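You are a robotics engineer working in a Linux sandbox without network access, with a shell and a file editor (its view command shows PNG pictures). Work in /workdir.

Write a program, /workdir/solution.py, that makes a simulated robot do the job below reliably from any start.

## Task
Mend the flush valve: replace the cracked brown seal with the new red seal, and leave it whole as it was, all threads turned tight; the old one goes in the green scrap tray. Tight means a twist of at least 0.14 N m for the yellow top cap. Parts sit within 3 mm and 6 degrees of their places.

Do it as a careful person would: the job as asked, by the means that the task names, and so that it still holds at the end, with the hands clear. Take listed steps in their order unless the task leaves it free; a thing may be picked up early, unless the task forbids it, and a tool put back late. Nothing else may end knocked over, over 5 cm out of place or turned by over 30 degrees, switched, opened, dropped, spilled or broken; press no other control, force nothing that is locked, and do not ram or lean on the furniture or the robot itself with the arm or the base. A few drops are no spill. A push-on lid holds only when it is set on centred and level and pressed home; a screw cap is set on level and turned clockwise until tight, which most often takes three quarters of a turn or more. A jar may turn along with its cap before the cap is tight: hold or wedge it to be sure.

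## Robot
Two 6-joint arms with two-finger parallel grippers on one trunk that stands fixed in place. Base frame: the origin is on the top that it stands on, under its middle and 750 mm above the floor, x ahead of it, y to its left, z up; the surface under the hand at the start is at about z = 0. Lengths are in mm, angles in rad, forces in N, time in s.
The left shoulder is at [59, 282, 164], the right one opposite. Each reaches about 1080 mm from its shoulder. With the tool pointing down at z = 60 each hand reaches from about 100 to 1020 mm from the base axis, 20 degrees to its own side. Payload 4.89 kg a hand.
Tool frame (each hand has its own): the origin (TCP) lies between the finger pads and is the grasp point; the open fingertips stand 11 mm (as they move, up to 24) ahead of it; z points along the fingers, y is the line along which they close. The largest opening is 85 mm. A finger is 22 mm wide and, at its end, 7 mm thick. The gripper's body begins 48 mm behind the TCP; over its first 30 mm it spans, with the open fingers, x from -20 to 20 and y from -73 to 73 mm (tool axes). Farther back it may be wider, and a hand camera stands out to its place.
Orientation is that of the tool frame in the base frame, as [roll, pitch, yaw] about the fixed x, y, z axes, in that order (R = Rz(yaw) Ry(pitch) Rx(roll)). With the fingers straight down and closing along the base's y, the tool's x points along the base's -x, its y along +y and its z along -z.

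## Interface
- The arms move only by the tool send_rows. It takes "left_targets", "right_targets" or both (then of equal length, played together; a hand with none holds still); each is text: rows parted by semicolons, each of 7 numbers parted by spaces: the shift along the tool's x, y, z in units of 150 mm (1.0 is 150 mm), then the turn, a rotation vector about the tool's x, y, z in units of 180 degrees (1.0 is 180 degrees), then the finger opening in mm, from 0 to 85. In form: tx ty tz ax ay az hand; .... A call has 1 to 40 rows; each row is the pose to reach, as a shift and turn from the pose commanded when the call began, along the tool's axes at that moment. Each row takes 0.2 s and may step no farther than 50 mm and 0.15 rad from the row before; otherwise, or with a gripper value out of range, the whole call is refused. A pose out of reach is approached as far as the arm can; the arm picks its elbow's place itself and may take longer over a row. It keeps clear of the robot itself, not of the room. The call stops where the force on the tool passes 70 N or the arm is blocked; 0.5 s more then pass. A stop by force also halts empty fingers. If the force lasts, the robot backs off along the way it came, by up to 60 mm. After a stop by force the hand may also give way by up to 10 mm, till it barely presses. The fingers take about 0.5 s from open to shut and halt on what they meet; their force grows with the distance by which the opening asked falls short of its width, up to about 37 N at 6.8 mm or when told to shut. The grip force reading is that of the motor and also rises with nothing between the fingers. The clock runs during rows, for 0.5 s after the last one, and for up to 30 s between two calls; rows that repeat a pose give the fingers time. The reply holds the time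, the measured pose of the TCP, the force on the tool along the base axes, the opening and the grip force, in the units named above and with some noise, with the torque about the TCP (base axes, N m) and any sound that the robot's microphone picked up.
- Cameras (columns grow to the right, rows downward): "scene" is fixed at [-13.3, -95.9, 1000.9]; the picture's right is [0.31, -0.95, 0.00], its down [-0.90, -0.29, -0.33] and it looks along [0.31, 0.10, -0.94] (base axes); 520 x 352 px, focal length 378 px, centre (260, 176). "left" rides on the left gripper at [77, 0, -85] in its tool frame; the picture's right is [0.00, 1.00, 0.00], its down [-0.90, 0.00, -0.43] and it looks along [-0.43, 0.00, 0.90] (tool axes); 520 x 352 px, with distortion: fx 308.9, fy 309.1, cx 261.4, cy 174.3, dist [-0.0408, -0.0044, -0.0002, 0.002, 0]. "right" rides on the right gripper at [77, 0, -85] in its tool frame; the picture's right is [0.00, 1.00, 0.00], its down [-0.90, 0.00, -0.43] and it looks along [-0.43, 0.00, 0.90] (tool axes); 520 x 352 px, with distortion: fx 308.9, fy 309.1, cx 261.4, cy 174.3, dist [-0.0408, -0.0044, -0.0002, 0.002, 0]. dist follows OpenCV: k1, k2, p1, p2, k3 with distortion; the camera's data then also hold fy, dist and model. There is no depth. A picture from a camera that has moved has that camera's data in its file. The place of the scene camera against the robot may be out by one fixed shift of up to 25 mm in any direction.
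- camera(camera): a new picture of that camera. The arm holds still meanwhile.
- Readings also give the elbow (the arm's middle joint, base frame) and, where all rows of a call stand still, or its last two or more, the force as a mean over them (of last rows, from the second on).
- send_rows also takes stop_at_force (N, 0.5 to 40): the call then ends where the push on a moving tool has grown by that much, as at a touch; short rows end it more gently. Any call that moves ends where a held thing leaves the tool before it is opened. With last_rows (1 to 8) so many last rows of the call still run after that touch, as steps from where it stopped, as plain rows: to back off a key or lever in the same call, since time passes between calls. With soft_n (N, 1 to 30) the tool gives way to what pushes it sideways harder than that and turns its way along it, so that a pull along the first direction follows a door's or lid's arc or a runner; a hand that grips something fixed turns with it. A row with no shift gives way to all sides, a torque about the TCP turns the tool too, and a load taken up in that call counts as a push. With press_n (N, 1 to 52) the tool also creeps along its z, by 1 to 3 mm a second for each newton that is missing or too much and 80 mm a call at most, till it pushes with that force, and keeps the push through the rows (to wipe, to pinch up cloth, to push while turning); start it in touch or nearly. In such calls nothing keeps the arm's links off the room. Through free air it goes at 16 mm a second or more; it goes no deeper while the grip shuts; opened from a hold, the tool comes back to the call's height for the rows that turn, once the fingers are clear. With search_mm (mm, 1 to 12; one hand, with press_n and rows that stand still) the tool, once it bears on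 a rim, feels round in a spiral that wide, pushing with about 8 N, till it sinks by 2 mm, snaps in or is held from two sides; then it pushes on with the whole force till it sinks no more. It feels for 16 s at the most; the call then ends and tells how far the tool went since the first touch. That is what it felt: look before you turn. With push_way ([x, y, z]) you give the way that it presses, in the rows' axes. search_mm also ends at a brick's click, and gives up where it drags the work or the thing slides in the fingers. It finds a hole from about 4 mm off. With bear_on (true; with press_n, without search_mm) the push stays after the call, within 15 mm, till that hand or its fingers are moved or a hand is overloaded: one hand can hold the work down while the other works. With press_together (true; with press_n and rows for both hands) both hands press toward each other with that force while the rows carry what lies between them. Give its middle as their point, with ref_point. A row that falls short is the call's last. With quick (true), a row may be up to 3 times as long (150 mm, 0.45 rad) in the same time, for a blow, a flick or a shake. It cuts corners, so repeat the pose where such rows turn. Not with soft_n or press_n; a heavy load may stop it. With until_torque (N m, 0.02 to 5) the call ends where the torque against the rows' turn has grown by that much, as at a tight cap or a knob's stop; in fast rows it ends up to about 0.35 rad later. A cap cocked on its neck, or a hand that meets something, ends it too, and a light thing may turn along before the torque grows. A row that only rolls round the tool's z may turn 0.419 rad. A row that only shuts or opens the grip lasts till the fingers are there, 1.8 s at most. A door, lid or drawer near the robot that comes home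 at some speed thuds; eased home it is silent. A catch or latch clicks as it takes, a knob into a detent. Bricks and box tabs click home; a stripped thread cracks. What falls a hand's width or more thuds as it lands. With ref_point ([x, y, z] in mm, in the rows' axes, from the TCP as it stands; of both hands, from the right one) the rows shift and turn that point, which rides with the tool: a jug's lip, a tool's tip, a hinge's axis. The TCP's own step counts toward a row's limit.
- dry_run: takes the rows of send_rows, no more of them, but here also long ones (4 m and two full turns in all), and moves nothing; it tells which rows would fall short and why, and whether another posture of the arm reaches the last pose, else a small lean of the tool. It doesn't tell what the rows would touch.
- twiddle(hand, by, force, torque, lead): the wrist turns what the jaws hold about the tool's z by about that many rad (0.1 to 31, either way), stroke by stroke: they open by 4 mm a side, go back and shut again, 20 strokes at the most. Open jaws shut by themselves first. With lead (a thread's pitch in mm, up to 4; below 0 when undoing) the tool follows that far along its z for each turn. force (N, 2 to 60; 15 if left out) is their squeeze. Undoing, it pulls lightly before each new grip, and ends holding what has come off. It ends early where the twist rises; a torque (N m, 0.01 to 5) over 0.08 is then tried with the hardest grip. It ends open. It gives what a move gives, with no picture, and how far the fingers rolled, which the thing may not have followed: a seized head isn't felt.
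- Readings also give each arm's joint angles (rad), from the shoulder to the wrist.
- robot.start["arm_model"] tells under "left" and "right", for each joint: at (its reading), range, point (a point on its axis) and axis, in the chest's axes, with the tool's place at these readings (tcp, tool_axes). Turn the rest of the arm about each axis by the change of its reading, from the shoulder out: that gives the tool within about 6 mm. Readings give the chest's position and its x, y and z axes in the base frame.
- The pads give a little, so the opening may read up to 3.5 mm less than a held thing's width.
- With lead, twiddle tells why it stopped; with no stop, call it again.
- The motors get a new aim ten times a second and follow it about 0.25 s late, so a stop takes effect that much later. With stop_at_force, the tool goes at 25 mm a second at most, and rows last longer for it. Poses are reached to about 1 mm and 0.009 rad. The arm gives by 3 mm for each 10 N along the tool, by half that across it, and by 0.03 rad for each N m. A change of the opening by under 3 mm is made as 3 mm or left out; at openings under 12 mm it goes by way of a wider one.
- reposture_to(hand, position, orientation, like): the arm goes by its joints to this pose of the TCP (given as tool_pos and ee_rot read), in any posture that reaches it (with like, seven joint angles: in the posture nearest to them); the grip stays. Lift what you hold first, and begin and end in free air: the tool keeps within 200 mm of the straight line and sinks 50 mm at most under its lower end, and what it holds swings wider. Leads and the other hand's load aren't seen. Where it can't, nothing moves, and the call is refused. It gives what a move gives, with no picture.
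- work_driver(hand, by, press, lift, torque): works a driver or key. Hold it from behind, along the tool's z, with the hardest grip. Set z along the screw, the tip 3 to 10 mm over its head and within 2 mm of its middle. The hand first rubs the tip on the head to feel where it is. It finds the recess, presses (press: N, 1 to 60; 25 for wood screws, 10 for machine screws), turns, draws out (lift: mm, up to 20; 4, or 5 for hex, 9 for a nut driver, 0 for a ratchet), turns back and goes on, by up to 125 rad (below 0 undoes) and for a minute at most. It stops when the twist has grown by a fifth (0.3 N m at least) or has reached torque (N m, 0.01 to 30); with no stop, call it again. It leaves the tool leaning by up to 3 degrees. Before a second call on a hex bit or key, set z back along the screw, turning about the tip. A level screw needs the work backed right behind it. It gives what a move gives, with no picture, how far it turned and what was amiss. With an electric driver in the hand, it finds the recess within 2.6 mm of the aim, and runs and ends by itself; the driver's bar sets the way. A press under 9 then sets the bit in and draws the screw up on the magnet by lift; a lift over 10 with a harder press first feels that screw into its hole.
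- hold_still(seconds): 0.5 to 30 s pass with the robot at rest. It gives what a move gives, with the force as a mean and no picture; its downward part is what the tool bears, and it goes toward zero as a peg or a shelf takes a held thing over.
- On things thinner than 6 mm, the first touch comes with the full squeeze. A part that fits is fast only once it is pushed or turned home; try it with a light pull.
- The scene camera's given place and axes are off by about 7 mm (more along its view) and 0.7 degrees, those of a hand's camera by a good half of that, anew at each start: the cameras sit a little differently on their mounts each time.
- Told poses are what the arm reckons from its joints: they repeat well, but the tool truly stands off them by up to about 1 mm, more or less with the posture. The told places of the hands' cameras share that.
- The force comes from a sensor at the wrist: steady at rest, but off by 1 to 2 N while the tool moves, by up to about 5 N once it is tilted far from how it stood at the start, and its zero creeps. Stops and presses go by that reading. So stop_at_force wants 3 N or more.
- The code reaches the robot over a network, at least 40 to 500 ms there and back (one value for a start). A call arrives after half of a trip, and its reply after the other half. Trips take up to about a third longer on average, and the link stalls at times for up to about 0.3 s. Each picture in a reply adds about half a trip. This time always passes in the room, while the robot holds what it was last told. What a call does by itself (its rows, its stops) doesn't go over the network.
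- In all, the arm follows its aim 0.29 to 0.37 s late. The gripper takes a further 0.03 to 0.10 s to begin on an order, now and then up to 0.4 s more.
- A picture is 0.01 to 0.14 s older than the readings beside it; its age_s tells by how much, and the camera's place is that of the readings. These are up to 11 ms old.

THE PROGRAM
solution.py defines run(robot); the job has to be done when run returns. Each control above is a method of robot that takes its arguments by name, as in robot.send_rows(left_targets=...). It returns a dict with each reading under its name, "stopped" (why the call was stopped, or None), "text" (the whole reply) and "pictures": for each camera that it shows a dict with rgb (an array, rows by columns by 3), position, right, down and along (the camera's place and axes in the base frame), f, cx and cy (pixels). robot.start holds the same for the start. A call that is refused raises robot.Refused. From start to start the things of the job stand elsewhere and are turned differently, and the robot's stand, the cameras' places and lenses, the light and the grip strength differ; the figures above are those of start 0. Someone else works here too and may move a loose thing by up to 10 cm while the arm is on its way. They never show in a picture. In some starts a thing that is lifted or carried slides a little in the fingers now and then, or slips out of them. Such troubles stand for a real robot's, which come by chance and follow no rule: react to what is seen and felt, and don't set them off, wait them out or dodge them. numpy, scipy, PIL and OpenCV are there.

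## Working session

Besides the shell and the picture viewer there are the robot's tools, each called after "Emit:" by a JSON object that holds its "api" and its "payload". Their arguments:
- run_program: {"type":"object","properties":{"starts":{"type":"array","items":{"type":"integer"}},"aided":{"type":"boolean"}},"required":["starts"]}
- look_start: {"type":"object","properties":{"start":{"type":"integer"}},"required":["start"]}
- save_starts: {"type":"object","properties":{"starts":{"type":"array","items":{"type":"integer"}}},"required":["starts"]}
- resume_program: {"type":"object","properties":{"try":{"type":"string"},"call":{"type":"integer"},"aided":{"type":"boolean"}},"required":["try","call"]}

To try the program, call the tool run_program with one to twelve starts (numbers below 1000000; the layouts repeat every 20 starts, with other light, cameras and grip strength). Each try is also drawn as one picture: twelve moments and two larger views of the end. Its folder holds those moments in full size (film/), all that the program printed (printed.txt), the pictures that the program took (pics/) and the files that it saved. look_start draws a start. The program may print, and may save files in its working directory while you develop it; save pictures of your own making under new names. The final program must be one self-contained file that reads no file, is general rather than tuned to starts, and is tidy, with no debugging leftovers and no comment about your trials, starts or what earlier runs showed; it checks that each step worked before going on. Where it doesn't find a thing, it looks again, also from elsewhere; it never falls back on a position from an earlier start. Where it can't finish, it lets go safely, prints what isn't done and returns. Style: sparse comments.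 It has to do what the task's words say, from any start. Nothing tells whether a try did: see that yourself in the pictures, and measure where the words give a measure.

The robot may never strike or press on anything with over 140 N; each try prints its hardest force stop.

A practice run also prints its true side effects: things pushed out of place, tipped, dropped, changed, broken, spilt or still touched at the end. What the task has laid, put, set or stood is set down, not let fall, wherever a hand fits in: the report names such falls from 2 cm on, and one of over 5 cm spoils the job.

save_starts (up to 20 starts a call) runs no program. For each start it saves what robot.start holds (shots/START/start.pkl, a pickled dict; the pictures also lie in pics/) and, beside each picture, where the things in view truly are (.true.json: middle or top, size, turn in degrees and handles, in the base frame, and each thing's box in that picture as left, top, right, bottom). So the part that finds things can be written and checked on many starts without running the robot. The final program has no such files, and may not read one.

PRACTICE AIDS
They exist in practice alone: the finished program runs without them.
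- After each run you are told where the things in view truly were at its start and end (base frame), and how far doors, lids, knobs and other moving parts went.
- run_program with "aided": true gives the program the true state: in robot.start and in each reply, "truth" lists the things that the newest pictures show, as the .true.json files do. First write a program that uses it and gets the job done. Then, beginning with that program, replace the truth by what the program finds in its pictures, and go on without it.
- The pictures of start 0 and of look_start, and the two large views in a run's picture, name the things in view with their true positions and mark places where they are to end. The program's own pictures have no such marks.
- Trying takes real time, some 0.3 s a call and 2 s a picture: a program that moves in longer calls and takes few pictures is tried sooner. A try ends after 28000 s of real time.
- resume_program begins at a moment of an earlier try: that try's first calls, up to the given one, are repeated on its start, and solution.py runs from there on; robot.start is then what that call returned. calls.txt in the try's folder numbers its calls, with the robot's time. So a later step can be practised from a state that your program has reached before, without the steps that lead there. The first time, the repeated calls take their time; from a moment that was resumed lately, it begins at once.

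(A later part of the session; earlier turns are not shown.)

View /workdir/v/m0.png

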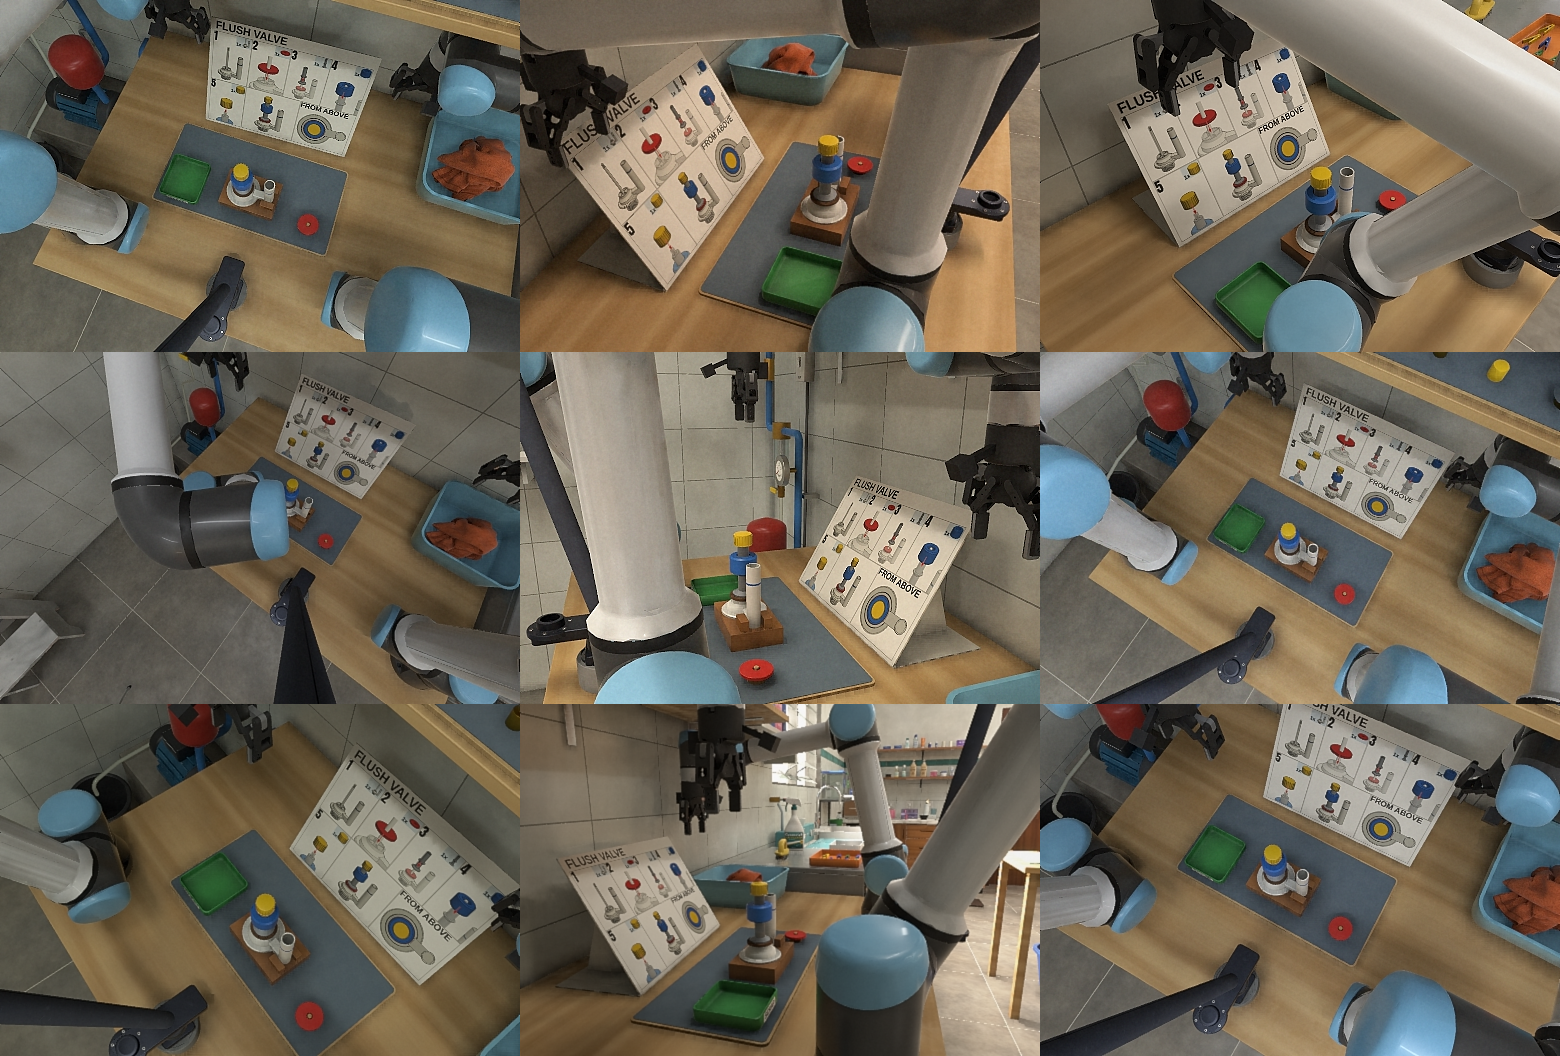

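View /workdir/v/m9.png

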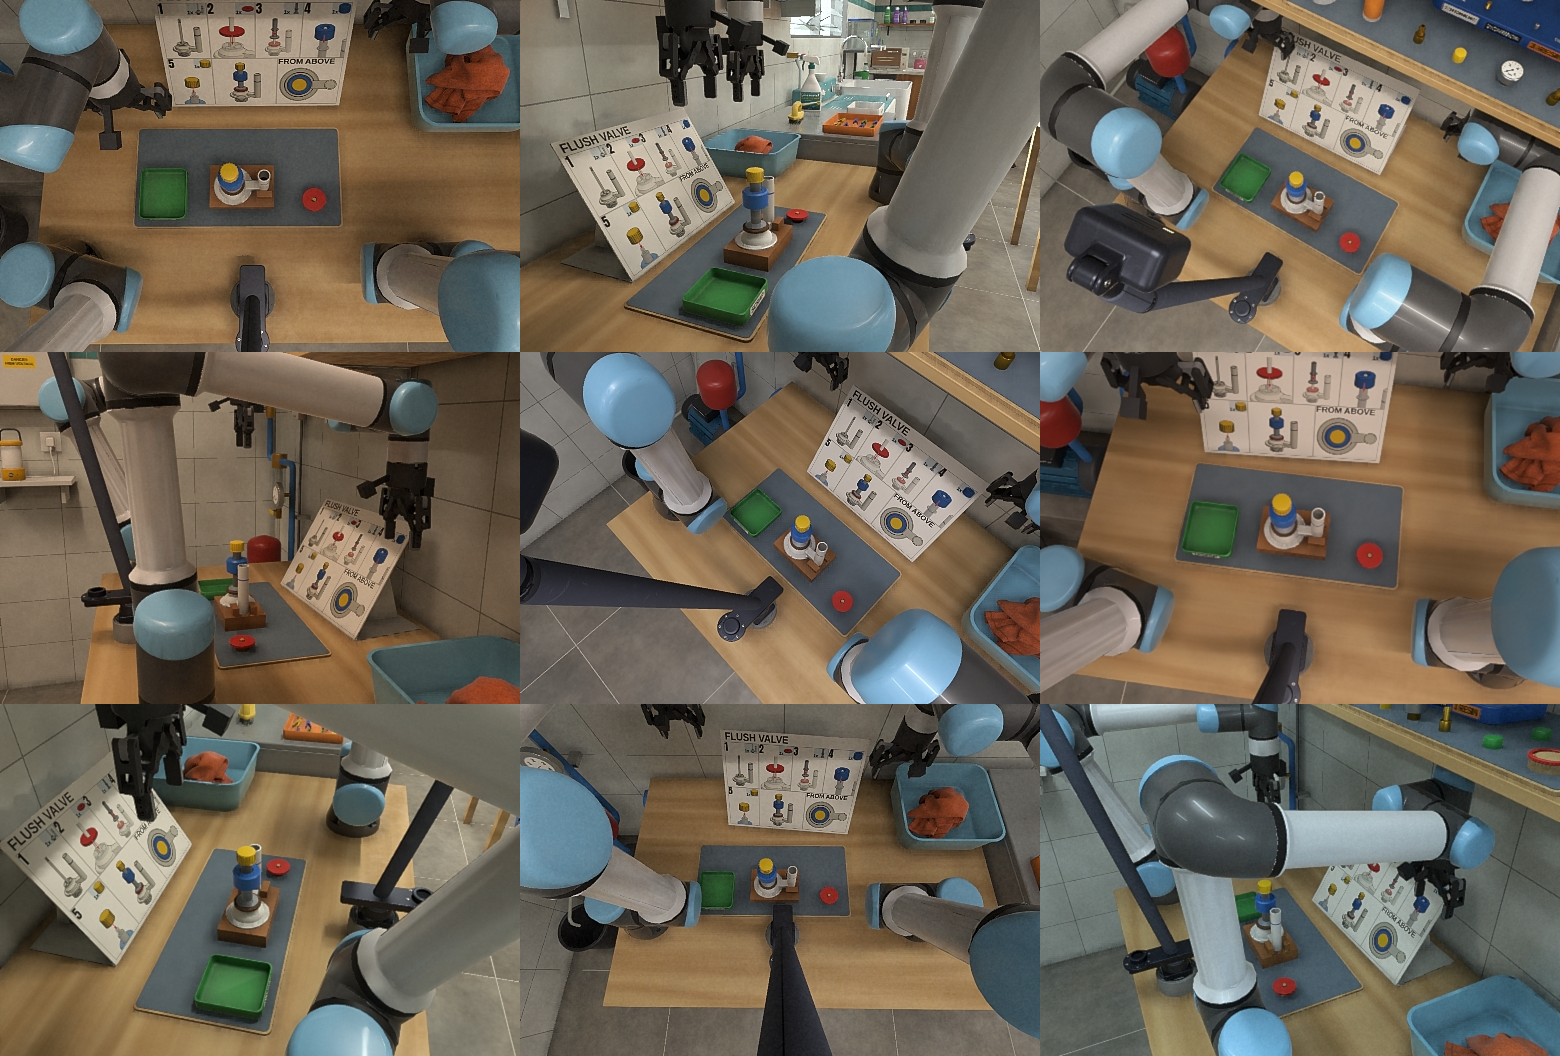

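View /workdir/v/s0.png

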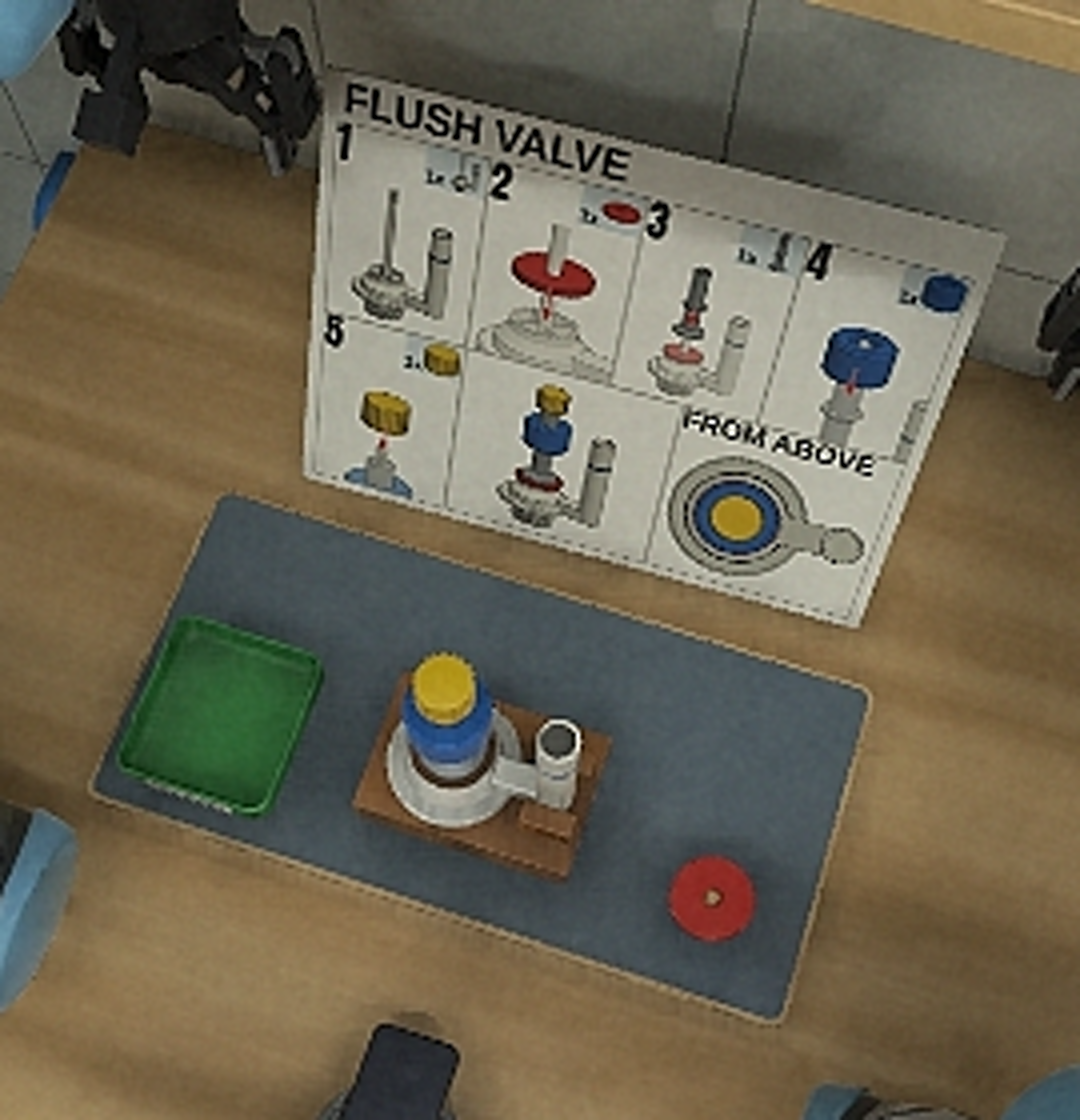

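```bash
cd /workdir; python3 -c "
import json,pickle
for i in range(20):
    t=json.load(open(f'shots/{i}/pics/000_scene.true.json'))['things']
    s=pickle.load(open(f'shots/{i}/start.pkl','rb'))
    print('---',i,s['left_tool_pos'],s['right_tool_pos'],s['chest position'],s['pictures']['scene']['position'],s['pictures']['scene']['f'])
    for x in t:
        print('   ',x['name'],x.get('centre',x.get('top')),x.get('size'),x.get('yaw'),x.get('foot_top_z'))
"
```

```text
--- 0 [513.0, 282.5, 272.3] [513.3, -281.8, 272.0] [0.1, -0.0, 164.0] [ -13.3  -95.9 1000.9] 377.6
    new red seal [225.0, -145.0, 25.0] [56.0, 56.0, 6.0] -90.0 [22.0, 28.0]
    grey lift tube [255.0, 45.0, 128.0] [44.0, 44.0, 100.0] -90.0 [78.0, 178.0]
    blue float [255.0, 45.0, 141.0] [54.0, 54.0, 34.0] -90.0 [124.0, 158.0]
    yellow top cap [255.0, 45.0, 190.0] [36.0, 36.0, 22.0] -90.0 [179.0, 201.0]
    cracked brown seal [255.0, 45.0, 75.0] [56.0, 56.0, 6.0] -90.0 [72.0, 78.0]
    valve scrap [240.0, 210.0, 12.0] [104.0, 114.0] -90.0 None
    flush valve leaflet [539.0, 23.0, 133.0] [420.0, 193.0, 265.0] -88.0 [0.0, 265.0]
    pale blue wash basin [530.0, -537.0, 50.0] [300.0, 290.0, 100.0] -90.0 [0.0, 100.0]
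    small orange t-shirt [529.0, -546.0, 36.0] None None None
    green scrap tray [240.0, 210.0, 21.0] [110.0, 120.0, 26.0] -90.0 [8.0, 34.0]
    flush valve body [255.0, 26.0, 103.0] [128.0, 90.0, 179.0] -90.0 [14.0, 192.0]
    valve repair board [285.0, 35.0, 31.0] [500.0, 250.0, 62.0] -90.0 [0.0, 62.0]
--- 1 [513.4, 282.5, 272.3] [513.4, -281.9, 272.2] [-0.0, -0.1, 163.9] [ 33.9 701.6 635.7] 467.7
    new red seal [175.0, -145.0, 25.0] [56.0, 56.0, 6.0] -90.0 [22.0, 28.0]
    grey lift tube [205.0, 45.0, 128.0] [44.0, 44.0, 100.0] -90.0 [78.0, 178.0]
    blue float [205.0, 45.0, 141.0] [54.0, 54.0, 34.0] -90.0 [124.0, 158.0]
    yellow top cap [205.0, 45.0, 190.0] [36.0, 36.0, 22.0] -90.0 [179.0, 201.0]
    cracked brown seal [205.0, 45.0, 75.0] [56.0, 56.0, 6.0] -90.0 [72.0, 78.0]
    valve scrap [190.0, 210.0, 12.0] [104.0, 114.0] -90.0 None
    flush valve leaflet [499.0, 87.0, 133.0] [420.0, 193.0, 265.0] -91.0 [0.0, 265.0]
    pale blue wash basin [480.0, -537.0, 50.0] [300.0, 290.0, 100.0] -90.0 [0.0, 100.0]
    small orange t-shirt [479.0, -546.0, 36.0] None None None
    green scrap tray [190.0, 210.0, 21.0] [110.0, 120.0, 26.0] -90.0 [8.0, 34.0]
--- 2 [305.3, 363.4, 410.7] [513.0, -282.2, 271.7] [0.1, 0.0, 163.8] [-148.8  661.3  716.3] 483.6
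    new red seal [225.0, 5.0, 25.0] [56.0, 56.0, 6.0] -90.0 [22.0, 28.0]
    grey lift tube [255.0, 195.0, 128.0] [44.0, 44.0, 100.0] -90.0 [78.0, 178.0]
    blue float [255.0, 195.0, 141.0] [54.0, 54.0, 34.0] -90.0 [124.0, 158.0]
    yellow top cap [255.0, 195.0, 190.0] [36.0, 36.0, 22.0] -90.0 [179.0, 201.0]
    cracked brown seal [255.0, 195.0, 75.0] [56.0, 56.0, 6.0] -90.0 [72.0, 78.0]
    valve scrap [240.0, 360.0, 12.0] [104.0, 114.0] -90.0 None
    small orange t-shirt [529.0, -396.0, 36.0] None None None
    pale blue wash basin [530.0, -387.0, 50.0] [300.0, 290.0, 100.0] -90.0 [0.0, 100.0]
    flush valve body [255.0, 176.0, 103.0] [128.0, 90.0, 179.0] -90.0 [14.0, 192.0]
    green scrap tray [240.0, 360.0, 21.0] [110.0, 120.0, 26.0] -90.0 [8.0, 34.0]
    valve repair board [285.0, 185.0, 31.0] [500.0, 250.0, 62.0] -90.0 [0.0, 62.0]
    flush valve leaflet [541.0, 170.0, 133.0] [420.0, 193.0, 265.0] -92.0 [0.0, 265.0]
--- 3 [304.4, 471.3, 395.0] [513.0, -281.7, 271.5] [-0.0, -0.1, 163.9] [-105.    39.9  807.3] 224.8
    new red seal [225.0, 5.0, 25.0] [56.0, 56.0, 6.0] -90.0 [22.0, 28.0]
    grey lift tube [255.0, 195.0, 128.0] [44.0, 44.0, 100.0] -90.0 [78.0, 178.0]
    blue float [255.0, 195.0, 141.0] [54.0, 54.0, 34.0] -90.0 [124.0, 158.0]
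    yellow top cap [255.0, 195.0, 190.0] [36.0, 36.0, 22.0] -90.0 [179.0, 201.0]
    cracked brown seal [255.0, 195.0, 75.0] [56.0, 56.0, 6.0] -90.0 [72.0, 78.0]
    valve scrap [240.0, 360.0, 12.0] [104.0, 114.0] -90.0 None
    small orange t-shirt [529.0, -396.0, 36.0] None None None
    pale blue wash basin [530.0, -387.0, 50.0] [300.0, 290.0, 100.0] -90.0 [0.0, 100.0]
    green scrap tray [240.0, 360.0, 21.0] [110.0, 120.0, 26.0] -90.0 [8.0, 34.0]
    flush valve body [255.0, 176.0, 103.0] [128.0, 90.0, 179.0] -90.0 [14.0, 192.0]
--- 4 [327.2, 344.0, 407.6] [513.3, -282.0, 272.0] [-0.2, 0.1, 164.0] [  41.2 -747.5  448.9] 477.9
    new red seal [225.0, -95.0, 25.0] [56.0, 56.0, 6.0] -90.0 [22.0, 28.0]
    grey lift tube [255.0, 95.0, 128.0] [44.0, 44.0, 100.0] -90.0 [78.0, 178.0]
    blue float [255.0, 95.0, 141.0] [54.0, 54.0, 34.0] -90.0 [124.0, 158.0]
    yellow top cap [255.0, 95.0, 190.0] [36.0, 36.0, 22.0] -90.0 [179.0, 201.0]
    cracked brown seal [255.0, 95.0, 75.0] [56.0, 56.0, 6.0] -90.0 [72.0, 78.0]
    valve scrap [240.0, 260.0, 12.0] [104.0, 114.0] -90.0 None
    small orange t-shirt [529.0, -496.0, 36.0] None None None
    pale blue wash basin [530.0, -487.0, 50.0] [300.0, 290.0, 100.0] -90.0 [0.0, 100.0]
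    green scrap tray [240.0, 260.0, 21.0] [110.0, 120.0, 26.0] -90.0 [8.0, 34.0]
    flush valve leaflet [549.0, 83.0, 133.0] [420.0, 193.0, 265.0] -88.0 [0.0, 265.0]
    flush valve body [255.0, 76.0, 103.0] [128.0, 90.0, 179.0] -90.0 [14.0, 192.0]
--- 5 [512.9, 282.0, 272.2] [513.5, -282.1, 272.3] [-0.0, 0.2, 163.9] [  13.7 -155.6  999.8] 362.3
    new red seal [225.0, -145.0, 25.0] [56.0, 56.0, 6.0] -90.0 [22.0, 28.0]
    grey lift tube [255.0, 45.0, 128.0] [44.0, 44.0, 100.0] -90.0 [78.0, 178.0]
    blue float [255.0, 45.0, 141.0] [54.0, 54.0, 34.0] -90.0 [124.0, 158.0]
    yellow top cap [255.0, 45.0, 190.0] [36.0, 36.0, 22.0] -90.0 [179.0, 201.0]
    cracked brown seal [255.0, 45.0, 75.0] [56.0, 56.0, 6.0] -90.0 [72.0, 78.0]
    valve scrap [240.0, 210.0, 12.0] [104.0, 114.0] -90.0 None
    flush valve leaflet [552.0, -3.0, 133.0] [420.0, 193.0, 265.0] -90.0 [0.0, 265.0]
    pale blue wash basin [530.0, -537.0, 50.0] [300.0, 290.0, 100.0] -90.0 [0.0, 100.0]
    small orange t-shirt [529.0, -546.0, 36.0] None None None
    green scrap tray [240.0, 210.0, 21.0] [110.0, 120.0, 26.0] -90.0 [8.0, 34.0]
    flush valve body [255.0, 26.0, 103.0] [128.0, 90.0, 179.0] -90.0 [14.0, 192.0]
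    valve repair board [285.0, 35.0, 31.0] [500.0, 250.0, 62.0] -90.0 [0.0, 62.0]
--- 6 [322.5, 216.4, 428.9] [513.3, -281.9, 271.7] [0.1, -0.1, 164.0] [  22.7 -225.2  980.2] 474.7
    new red seal [225.0, -145.0, 25.0] [56.0, 56.0, 6.0] -90.0 [22.0, 28.0]
    grey lift tube [255.0, 45.0, 128.0] [44.0, 44.0, 100.0] -90.0 [78.0, 178.0]
    blue float [255.0, 45.0, 141.0] [54.0, 54.0, 34.0] -90.0 [124.0, 158.0]
    yellow top cap [255.0, 45.0, 190.0] [36.0, 36.0, 22.0] -90.0 [179.0, 201.0]
    cracked brown seal [255.0, 45.0, 75.0] [56.0, 56.0, 6.0] -90.0 [72.0, 78.0]
    valve scrap [240.0, 210.0, 12.0] [104.0, 114.0] -90.0 None
    flush valve leaflet [543.0, -21.0, 133.0] [420.0, 193.0, 265.0] -88.0 [0.0, 265.0]
    pale blue wash basin [530.0, -537.0, 50.0] [300.0, 290.0, 100.0] -90.0 [0.0, 100.0]
    small orange t-shirt [529.0, -546.0, 36.0] None None None
    flush valve body [255.0, 26.0, 103.0] [128.0, 90.0, 179.0] -90.0 [14.0, 192.0]
    green scrap tray [240.0, 210.0, 21.0] [110.0, 120.0, 26.0] -90.0 [8.0, 34.0]
--- 7 [318.2, 222.8, 359.6] [653.4, -281.9, 272.2] [0.0, -0.2, 164.1] [ 50.2 805.7 359.8] 386.1
    new red seal [275.0, -95.0, 25.0] [56.0, 56.0, 6.0] -90.0 [22.0, 28.0]
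    grey lift tube [305.0, 95.0, 128.0] [44.0, 44.0, 100.0] -90.0 [78.0, 178.0]
    blue float [305.0, 95.0, 141.0] [54.0, 54.0, 34.0] -90.0 [124.0, 158.0]
    yellow top cap [305.0, 95.0, 190.0] [36.0, 36.0, 22.0] -90.0 [179.0, 201.0]
    cracked brown seal [305.0, 95.0, 75.0] [56.0, 56.0, 6.0] -90.0 [72.0, 78.0]
    valve scrap [290.0, 260.0, 12.0] [104.0, 114.0] -90.0 None
    small orange t-shirt [579.0, -496.0, 36.0] None None None
    pale blue wash basin [580.0, -487.0, 50.0] [300.0, 290.0, 100.0] -90.0 [0.0, 100.0]
    flush valve body [305.0, 76.0, 103.0] [128.0, 90.0, 179.0] -90.0 [14.0, 192.0]
    green scrap tray [290.0, 260.0, 21.0] [110.0, 120.0, 26.0] -90.0 [8.0, 34.0]
    valve repair board [335.0, 85.0, 31.0] [500.0, 250.0, 62.0] -90.0 [0.0, 62.0]
    flush valve leaflet [603.0, 52.0, 133.0] [420.0, 193.0, 265.0] -86.0 [0.0, 265.0]
--- 8 [308.7, 235.9, 368.9] [513.3, -281.9, 272.0] [0.1, 0.1, 163.7] [ -15.8 -165.8  982.5] 426.0
    new red seal [225.0, -145.0, 25.0] [56.0, 56.0, 6.0] -90.0 [22.0, 28.0]
    grey lift tube [255.0, 45.0, 128.0] [44.0, 44.0, 100.0] -90.0 [78.0, 178.0]
    blue float [255.0, 45.0, 141.0] [54.0, 54.0, 34.0] -90.0 [124.0, 158.0]
    yellow top cap [255.0, 45.0, 190.0] [36.0, 36.0, 22.0] -90.0 [179.0, 201.0]
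    cracked brown seal [255.0, 45.0, 75.0] [56.0, 56.0, 6.0] -90.0 [72.0, 78.0]
    valve scrap [240.0, 210.0, 12.0] [104.0, 114.0] -90.0 None
    flush valve leaflet [544.0, -11.0, 133.0] [420.0, 193.0, 265.0] -89.0 [0.0, 265.0]
    pale blue wash basin [530.0, -537.0, 50.0] [300.0, 290.0, 100.0] -90.0 [0.0, 100.0]
    small orange t-shirt [529.0, -546.0, 36.0] None None None
    green scrap tray [240.0, 210.0, 21.0] [110.0, 120.0, 26.0] -90.0 [8.0, 34.0]
    flush valve body [255.0, 26.0, 103.0] [128.0, 90.0, 179.0] -90.0 [14.0, 192.0]
    valve repair board [285.0, 35.0, 31.0] [500.0, 250.0, 62.0] -90.0 [0.0, 62.0]
--- 9 [332.0, 201.9, 330.7] [513.2, -282.1, 271.7] [0.0, 0.0, 164.1] [  66.5  -12.2 1022. ] 429.8
    new red seal [225.0, -145.0, 25.0] [56.0, 56.0, 6.0] -90.0 [22.0, 28.0]
    grey lift tube [255.0, 45.0, 128.0] [44.0, 44.0, 100.0] -90.0 [78.0, 178.0]
    blue float [255.0, 45.0, 141.0] [54.0, 54.0, 34.0] -90.0 [124.0, 158.0]
    yellow top cap [255.0, 45.0, 190.0] [36.0, 36.0, 22.0] -90.0 [179.0, 201.0]
    cracked brown seal [255.0, 45.0, 75.0] [56.0, 56.0, 6.0] -90.0 [72.0, 78.0]
    valve scrap [240.0, 210.0, 12.0] [104.0, 114.0] -90.0 None
    green scrap tray [240.0, 210.0, 21.0] [110.0, 120.0, 26.0] -90.0 [8.0, 34.0]
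    flush valve body [255.0, 26.0, 103.0] [128.0, 90.0, 179.0] -90.0 [14.0, 192.0]
    flush valve leaflet [563.0, -7.0, 133.0] [420.0, 193.0, 265.0] -90.0 [0.0, 265.0]
    pale blue wash basin [530.0, -537.0, 50.0] [300.0, 290.0, 100.0] -90.0 [0.0, 100.0]
    small orange t-shirt [529.0, -546.0, 36.0] None None None
    valve repair board [285.0, 35.0, 31.0] [500.0, 250.0, 62.0] -90.0 [0.0, 62.0]
--- 10 [349.5, 169.2, 362.3] [378.9, -85.8, 330.9] [-0.1, -0.0, 164.0] [  1.2 741.6 446. ] 392.5
    new red seal [275.0, -145.0, 25.0] [56.0, 56.0, 6.0] -90.0 [22.0, 28.0]
    grey lift tube [305.0, 45.0, 128.0] [44.0, 44.0, 100.0] -90.0 [78.0, 178.0]
    blue float [305.0, 45.0, 141.0] [54.0, 54.0, 34.0] -90.0 [124.0, 158.0]
    yellow top cap [305.0, 45.0, 190.0] [36.0, 36.0, 22.0] -90.0 [179.0, 201.0]
    cracked brown seal [305.0, 45.0, 75.0] [56.0, 56.0, 6.0] -90.0 [72.0, 78.0]
    valve scrap [290.0, 210.0, 12.0] [104.0, 114.0] -90.0 None
    flush valve body [305.0, 26.0, 103.0] [128.0, 90.0, 179.0] -90.0 [14.0, 192.0]
    flush valve leaflet [582.0, 6.0, 133.0] [420.0, 193.0, 265.0] -91.0 [0.0, 265.0]
    valve repair board [335.0, 35.0, 31.0] [500.0, 250.0, 62.0] -90.0 [0.0, 62.0]
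    green scrap tray [290.0, 210.0, 21.0] [110.0, 120.0, 26.0] -90.0 [8.0, 34.0]
--- 11 [513.5, 282.3, 272.3] [513.2, -282.1, 272.3] [-0.1, -0.1, 163.9] [-147.4 -192.9 1313.6] 483.6
    new red seal [225.0, -145.0, 25.0] [56.0, 56.0, 6.0] -90.0 [22.0, 28.0]
    grey lift tube [255.0, 45.0, 128.0] [44.0, 44.0, 100.0] -90.0 [78.0, 178.0]
    blue float [255.0, 45.0, 141.0] [54.0, 54.0, 34.0] -90.0 [124.0, 158.0]
    yellow top cap [255.0, 45.0, 190.0] [36.0, 36.0, 22.0] -90.0 [179.0, 201.0]
    cracked brown seal [255.0, 45.0, 75.0] [56.0, 56.0, 6.0] -90.0 [72.0, 78.0]
    valve scrap [240.0, 210.0, 12.0] [104.0, 114.0] -90.0 None
    flush valve leaflet [546.0, 89.0, 133.0] [420.0, 193.0, 265.0] -88.0 [0.0, 265.0]
    pale blue wash basin [530.0, -537.0, 50.0] [300.0, 290.0, 100.0] -90.0 [0.0, 100.0]
    small orange t-shirt [529.0, -546.0, 36.0] None None None
    green scrap tray [240.0, 210.0, 21.0] [110.0, 120.0, 26.0] -90.0 [8.0, 34.0]
    flush valve body [255.0, 26.0, 103.0] [128.0, 90.0, 179.0] -90.0 [14.0, 192.0]
    valve repair board [285.0, 35.0, 31.0] [500.0, 250.0, 62.0] -90.0 [0.0, 62.0]
--- 12 [314.2, 228.1, 433.9] [513.5, -282.3, 271.0] [0.1, -0.2, 163.8] [    5.1 -1108.6   482.7] 483.6
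    new red seal [225.0, -145.0, 25.0] [56.0, 56.0, 6.0] -90.0 [22.0, 28.0]
    grey lift tube [255.0, 45.0, 128.0] [44.0, 44.0, 100.0] -90.0 [78.0, 178.0]
    blue float [255.0, 45.0, 141.0] [54.0, 54.0, 34.0] -90.0 [124.0, 158.0]
    yellow top cap [255.0, 45.0, 190.0] [36.0, 36.0, 22.0] -90.0 [179.0, 201.0]
    cracked brown seal [255.0, 45.0, 75.0] [56.0, 56.0, 6.0] -90.0 [72.0, 78.0]
    valve scrap [240.0, 210.0, 12.0] [104.0, 114.0] -90.0 None
    pale blue wash basin [530.0, -537.0, 50.0] [300.0, 290.0, 100.0] -90.0 [0.0, 100.0]
    small orange t-shirt [529.0, -546.0, 36.0] None None None
    flush valve leaflet [558.0, 61.0, 133.0] [420.0, 193.0, 265.0] -83.0 [0.0, 265.0]
    green scrap tray [240.0, 210.0, 21.0] [110.0, 120.0, 26.0] -90.0 [8.0, 34.0]
    flush valve body [255.0, 26.0, 103.0] [128.0, 90.0, 179.0] -90.0 [14.0, 192.0]
--- 13 [513.0, 282.2, 271.1] [513.1, -281.8, 271.8] [0.1, 0.0, 164.0] [ -64.1 -173.2  997.2] 361.2
    new red seal [175.0, -145.0, 25.0] [56.0, 56.0, 6.0] -90.0 [22.0, 28.0]
    grey lift tube [205.0, 45.0, 128.0] [44.0, 44.0, 100.0] -90.0 [78.0, 178.0]
    blue float [205.0, 45.0, 141.0] [54.0, 54.0, 34.0] -90.0 [124.0, 158.0]
    yellow top cap [205.0, 45.0, 190.0] [36.0, 36.0, 22.0] -90.0 [179.0, 201.0]
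    cracked brown seal [205.0, 45.0, 75.0] [56.0, 56.0, 6.0] -90.0 [72.0, 78.0]
    valve scrap [190.0, 210.0, 12.0] [104.0, 114.0] -90.0 None
    flush valve leaflet [503.0, -2.0, 133.0] [420.0, 193.0, 265.0] -90.0 [0.0, 265.0]
    pale blue wash basin [480.0, -537.0, 50.0] [300.0, 290.0, 100.0] -90.0 [0.0, 100.0]
    small orange t-shirt [479.0, -546.0, 36.0] None None None
    green scrap tray [190.0, 210.0, 21.0] [110.0, 120.0, 26.0] -90.0 [8.0, 34.0]
--- 14 [322.1, 218.6, 392.8] [513.1, -282.2, 271.7] [-0.1, -0.0, 164.0] [-52.4 -53.8 983.6] 455.4
    new red seal [225.0, -145.0, 25.0] [56.0, 56.0, 6.0] -90.0 [22.0, 28.0]
    grey lift tube [255.0, 45.0, 128.0] [44.0, 44.0, 100.0] -90.0 [78.0, 178.0]
    blue float [255.0, 45.0, 141.0] [54.0, 54.0, 34.0] -90.0 [124.0, 158.0]
    yellow top cap [255.0, 45.0, 190.0] [36.0, 36.0, 22.0] -90.0 [179.0, 201.0]
    cracked brown seal [255.0, 45.0, 75.0] [56.0, 56.0, 6.0] -90.0 [72.0, 78.0]
    valve scrap [240.0, 210.0, 12.0] [104.0, 114.0] -90.0 None
    pale blue wash basin [530.0, -537.0, 50.0] [300.0, 290.0, 100.0] -90.0 [0.0, 100.0]
    small orange t-shirt [529.0, -546.0, 36.0] None None None
    green scrap tray [240.0, 210.0, 21.0] [110.0, 120.0, 26.0] -90.0 [8.0, 34.0]
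    flush valve body [255.0, 26.0, 103.0] [128.0, 90.0, 179.0] -90.0 [14.0, 192.0]
    flush valve leaflet [546.0, 64.0, 133.0] [420.0, 193.0, 265.0] -87.0 [0.0, 265.0]
    valve repair board [285.0, 35.0, 31.0] [500.0, 250.0, 62.0] -90.0 [0.0, 62.0]
--- 15 [315.9, 226.0, 407.5] [513.9, -282.9, 272.1] [-0.2, -0.1, 164.0] [ 98.6 655.5 662.6] 438.2
    new red seal [225.0, -145.0, 25.0] [56.0, 56.0, 6.0] -90.0 [22.0, 28.0]
    grey lift tube [255.0, 45.0, 128.0] [44.0, 44.0, 100.0] -90.0 [78.0, 178.0]
    blue float [255.0, 45.0, 141.0] [54.0, 54.0, 34.0] -90.0 [124.0, 158.0]
    yellow top cap [255.0, 45.0, 190.0] [36.0, 36.0, 22.0] -90.0 [179.0, 201.0]
    cracked brown seal [255.0, 45.0, 75.0] [56.0, 56.0, 6.0] -90.0 [72.0, 78.0]
    valve scrap [240.0, 210.0, 12.0] [104.0, 114.0] -90.0 None
    flush valve leaflet [571.0, -11.0, 133.0] [420.0, 193.0, 265.0] -91.0 [0.0, 265.0]
    pale blue wash basin [530.0, -537.0, 50.0] [300.0, 290.0, 100.0] -90.0 [0.0, 100.0]
    small orange t-shirt [529.0, -546.0, 36.0] None None None
    green scrap tray [240.0, 210.0, 21.0] [110.0, 120.0, 26.0] -90.0 [8.0, 34.0]
    flush valve body [255.0, 26.0, 103.0] [128.0, 90.0, 179.0] -90.0 [14.0, 192.0]
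    valve repair board [285.0, 35.0, 31.0] [500.0, 250.0, 62.0] -90.0 [0.0, 62.0]
--- 16 [513.3, 282.1, 272.3] [383.7, -282.0, 271.8] [-0.1, -0.2, 163.9] [-95.6   1.  805.1] 263.1
    new red seal [125.0, -145.0, 25.0] [56.0, 56.0, 6.0] -90.0 [22.0, 28.0]
    grey lift tube [155.0, 45.0, 128.0] [44.0, 44.0, 100.0] -90.0 [78.0, 178.0]
    blue float [155.0, 45.0, 141.0] [54.0, 54.0, 34.0] -90.0 [124.0, 158.0]
    yellow top cap [155.0, 45.0, 190.0] [36.0, 36.0, 22.0] -90.0 [179.0, 201.0]
    cracked brown seal [155.0, 45.0, 75.0] [56.0, 56.0, 6.0] -90.0 [72.0, 78.0]
    valve scrap [140.0, 210.0, 12.0] [104.0, 114.0] -90.0 None
    flush valve leaflet [467.0, -24.0, 133.0] [420.0, 193.0, 265.0] -95.0 [0.0, 265.0]
    pale blue wash basin [430.0, -537.0, 50.0] [300.0, 290.0, 100.0] -90.0 [0.0, 100.0]
    small orange t-shirt [429.0, -546.0, 36.0] None None None
    flush valve body [155.0, 26.0, 103.0] [128.0, 90.0, 179.0] -90.0 [14.0, 192.0]
--- 17 [329.6, 206.0, 331.5] [513.2, -282.5, 271.8] [0.0, 0.0, 164.0] [ -94.2 -929.5  844.4] 483.6
    new red seal [225.0, -145.0, 25.0] [56.0, 56.0, 6.0] -90.0 [22.0, 28.0]
    grey lift tube [255.0, 45.0, 128.0] [44.0, 44.0, 100.0] -90.0 [78.0, 178.0]
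    blue float [255.0, 45.0, 141.0] [54.0, 54.0, 34.0] -90.0 [124.0, 158.0]
    yellow top cap [255.0, 45.0, 190.0] [36.0, 36.0, 22.0] -90.0 [179.0, 201.0]
    cracked brown seal [255.0, 45.0, 75.0] [56.0, 56.0, 6.0] -90.0 [72.0, 78.0]
    valve scrap [240.0, 210.0, 12.0] [104.0, 114.0] -90.0 None
    flush valve leaflet [565.0, -24.0, 133.0] [420.0, 193.0, 265.0] -86.0 [0.0, 265.0]
    green scrap tray [240.0, 210.0, 21.0] [110.0, 120.0, 26.0] -90.0 [8.0, 34.0]
    flush valve body [255.0, 26.0, 103.0] [128.0, 90.0, 179.0] -90.0 [14.0, 192.0]
    pale blue wash basin [530.0, -537.0, 50.0] [300.0, 290.0, 100.0] -90.0 [0.0, 100.0]
    small orange t-shirt [529.0, -546.0, 36.0] None None None
    valve repair board [285.0, 35.0, 31.0] [500.0, 250.0, 62.0] -90.0 [0.0, 62.0]
--- 18 [513.6, 282.3, 272.3] [513.4, -281.7, 272.3] [-0.0, -0.1, 163.9] [  23.  -664.5  644.5] 483.6
    new red seal [225.0, -145.0, 25.0] [56.0, 56.0, 6.0] -90.0 [22.0, 28.0]
    grey lift tube [255.0, 45.0, 128.0] [44.0, 44.0, 100.0] -90.0 [78.0, 178.0]
    blue float [255.0, 45.0, 141.0] [54.0, 54.0, 34.0] -90.0 [124.0, 158.0]
    yellow top cap [255.0, 45.0, 190.0] [36.0, 36.0, 22.0] -90.0 [179.0, 201.0]
    cracked brown seal [255.0, 45.0, 75.0] [56.0, 56.0, 6.0] -90.0 [72.0, 78.0]
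    valve scrap [240.0, 210.0, 12.0] [104.0, 114.0] -90.0 None
    flush valve leaflet [547.0, -28.0, 133.0] [420.0, 193.0, 265.0] -93.0 [0.0, 265.0]
    pale blue wash basin [530.0, -537.0, 50.0] [300.0, 290.0, 100.0] -90.0 [0.0, 100.0]
    small orange t-shirt [529.0, -546.0, 36.0] None None None
    green scrap tray [240.0, 210.0, 21.0] [110.0, 120.0, 26.0] -90.0 [8.0, 34.0]
    flush valve body [255.0, 26.0, 103.0] [128.0, 90.0, 179.0] -90.0 [14.0, 192.0]
    valve repair board [285.0, 35.0, 31.0] [500.0, 250.0, 62.0] -90.0 [0.0, 62.0]
--- 19 [513.3, 282.1, 272.1] [512.9, -281.9, 271.8] [-0.2, -0.0, 164.0] [-83.3  18.4 815.2] 256.1
    new red seal [125.0, -145.0, 25.0] [56.0, 56.0, 6.0] -90.0 [22.0, 28.0]
    grey lift tube [155.0, 45.0, 128.0] [44.0, 44.0, 100.0] -90.0 [78.0, 178.0]
    blue float [155.0, 45.0, 141.0] [54.0, 54.0, 34.0] -90.0 [124.0, 158.0]
    yellow top cap [155.0, 45.0, 190.0] [36.0, 36.0, 22.0] -90.0 [179.0, 201.0]
    cracked brown seal [155.0, 45.0, 75.0] [56.0, 56.0, 6.0] -90.0 [72.0, 78.0]
    valve scrap [140.0, 210.0, 12.0] [104.0, 114.0] -90.0 None
    flush valve leaflet [431.0, -14.0, 133.0] [420.0, 193.0, 265.0] -89.0 [0.0, 265.0]
    pale blue wash basin [430.0, -537.0, 50.0] [300.0, 290.0, 100.0] -90.0 [0.0, 100.0]
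    small orange t-shirt [429.0, -546.0, 36.0] None None None
```

```bash
cd /workdir; python3 -c "
import pickle,cv2,numpy as np
L=lambda i,c='scene':pickle.load(open(f'shots/{i}/start.pkl','rb'))['pictures'][c]['rgb']
a=cv2.resize(L(4)[170:345,160:290],None,fx=5,fy=5,interpolation=cv2.INTER_CUBIC)
b=cv2.resize(L(10)[155:330,170:300],None,fx=5,fy=5,interpolation=cv2.INTER_CUBIC)
cv2.imwrite('v/a.png',np.hstack([a,b])[...,::-1])
for i in range(20):
    s=pickle.load(open(f'shots/{i}/start.pkl','rb'))
    print(i,s['left_ee_rot'],s['left_joint angles'],s['right_ee_rot'],s['right_joint angles'],s['left_width'],s['pictures']['left']['f'])
"; which gcc g++; pip list 2>/dev/null | head -30
```

```text
0 [3.142, 0.0, 3.142] [0.009, -0.073, 0.0, 1.833, 1.759, 1.571, 0.009] [-3.142, 0.0, -3.141] [0.009, -0.072, 0.0, 1.833, 1.761, 1.571, 0.009] 85.2 308.9
1 [-3.142, 0.0, -3.142] [0.009, -0.072, 0.0, 1.831, 1.761, 1.571, 0.009] [-3.142, 0.0, 3.141] [0.009, -0.072, 0.0, 1.833, 1.761, 1.571, 0.009] 85.1 308.9
2 [-3.141, -0.002, -3.138] [-0.333, -0.63, 0.0, 1.82, 1.189, 1.571, -0.332] [3.142, 0.0, -3.142] [0.009, -0.072, 0.0, 1.833, 1.761, 1.571, 0.009] 85.2 308.9
3 [3.141, 0.0, 3.138] [-0.773, -0.651, 0.0, 1.871, 1.22, 1.571, -0.777] [-3.141, -0.002, 3.142] [0.009, -0.072, 0.0, 1.833, 1.761, 1.571, 0.009] 85.3 308.9
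4 [3.141, 0.0, 3.142] [-0.227, -0.565, 0.0, 1.808, 1.241, 1.571, -0.227] [3.142, 0.0, 3.142] [0.009, -0.072, 0.0, 1.833, 1.761, 1.571, 0.009] 85.1 308.9
5 [3.141, 0.0, -3.142] [0.009, -0.072, 0.0, 1.833, 1.759, 1.571, 0.009] [3.139, 0.002, 3.14] [0.009, -0.072, 0.0, 1.833, 1.761, 1.571, 0.009] 85.2 308.9
6 [3.141, 0.0, 3.142] [0.244, -0.412, 0.0, 1.677, 1.265, 1.571, 0.244] [-3.142, 0.0, 3.141] [0.009, -0.072, 0.0, 1.833, 1.761, 1.571, 0.009] 85.1 308.9
7 [-3.14, 0.0, -3.14] [0.227, -0.468, 0.0, 1.89, 1.422, 1.569, 0.229] [3.142, 0.0, 3.142] [0.007, 0.255, 0.0, 1.473, 1.728, 1.571, 0.007] 85.3 308.9
8 [3.14, -0.001, -3.141] [0.19, -0.504, 0.0, 1.883, 1.377, 1.573, 0.19] [-3.141, 0.0, -3.141] [0.009, -0.072, 0.0, 1.833, 1.761, 1.571, 0.009] 85.2 308.9
9 [3.141, 0.002, -3.141] [0.283, -0.412, 0.0, 1.934, 1.524, 1.573, 0.283] [3.141, 0.0, 3.141] [0.009, -0.072, 0.0, 1.833, 1.761, 1.571, 0.009] 85.2 308.9
10 [3.141, 0.0, -3.141] [0.356, -0.316, 0.0, 1.794, 1.48, 1.571, 0.356] [3.141, 0.0, -3.141] [0.515, -0.117, 0.0, 1.721, 1.604, 1.571, 0.515] 85.2 308.9
11 [-3.14, 0.002, -3.14] [0.009, -0.073, 0.0, 1.833, 1.761, 1.569, 0.009] [3.142, 0.0, -3.141] [0.009, -0.072, 0.0, 1.833, 1.761, 1.571, 0.009] 85.1 308.9
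12 [3.142, -0.002, 3.14] [0.211, -0.442, 0.0, 1.681, 1.237, 1.571, 0.209] [-3.141, -0.002, 3.142] [0.007, -0.07, 0.0, 1.833, 1.761, 1.571, 0.009] 85.1 308.9
13 [3.14, -0.002, 3.138] [0.009, -0.072, 0.0, 1.834, 1.761, 1.573, 0.007] [-3.141, 0.0, 3.141] [0.009, -0.072, 0.0, 1.833, 1.761, 1.571, 0.009] 85.0 308.9
14 [3.14, 0.003, 3.141] [0.241, -0.44, 0.0, 1.789, 1.353, 1.574, 0.241] [-3.141, 0.0, -3.141] [0.009, -0.072, 0.0, 1.833, 1.761, 1.571, 0.009] 85.1 308.9
15 [3.141, 0.0, -3.141] [0.218, -0.454, 0.0, 1.758, 1.304, 1.571, 0.218] [-3.14, 0.002, -3.141] [0.009, -0.072, 0.0, 1.833, 1.763, 1.573, 0.009] 85.2 308.9
16 [3.141, 0.0, -3.142] [0.009, -0.073, 0.0, 1.833, 1.759, 1.571, 0.009] [3.142, 0.0, -3.142] [0.012, -0.398, 0.0, 2.075, 1.677, 1.571, 0.012] 85.0 308.9
17 [-3.142, 0.003, -3.141] [0.271, -0.424, 0.0, 1.939, 1.518, 1.571, 0.271] [-3.142, 0.0, 3.14] [0.009, -0.072, 0.0, 1.833, 1.761, 1.571, 0.009] 85.0 308.9
18 [-3.141, 0.002, 3.141] [0.009, -0.073, 0.0, 1.833, 1.763, 1.571, 0.009] [3.142, 0.002, 3.141] [0.009, -0.073, 0.0, 1.833, 1.761, 1.571, 0.009] 85.1 308.9
19 [-3.141, 0.0, -3.141] [0.009, -0.072, 0.0, 1.833, 1.759, 1.571, 0.009] [-3.142, -0.002, 3.142] [0.009, -0.072, 0.0, 1.833, 1.759, 1.571, 0.009] 85.3 308.9which: no gcc in (/usr/local/sbin:/usr/local/bin:/usr/sbin:/usr/bin:/sbin:/bin)
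which: no g++ in (/usr/local/sbin:/usr/local/bin:/usr/sbin:/usr/bin:/sbin:/bin)
```

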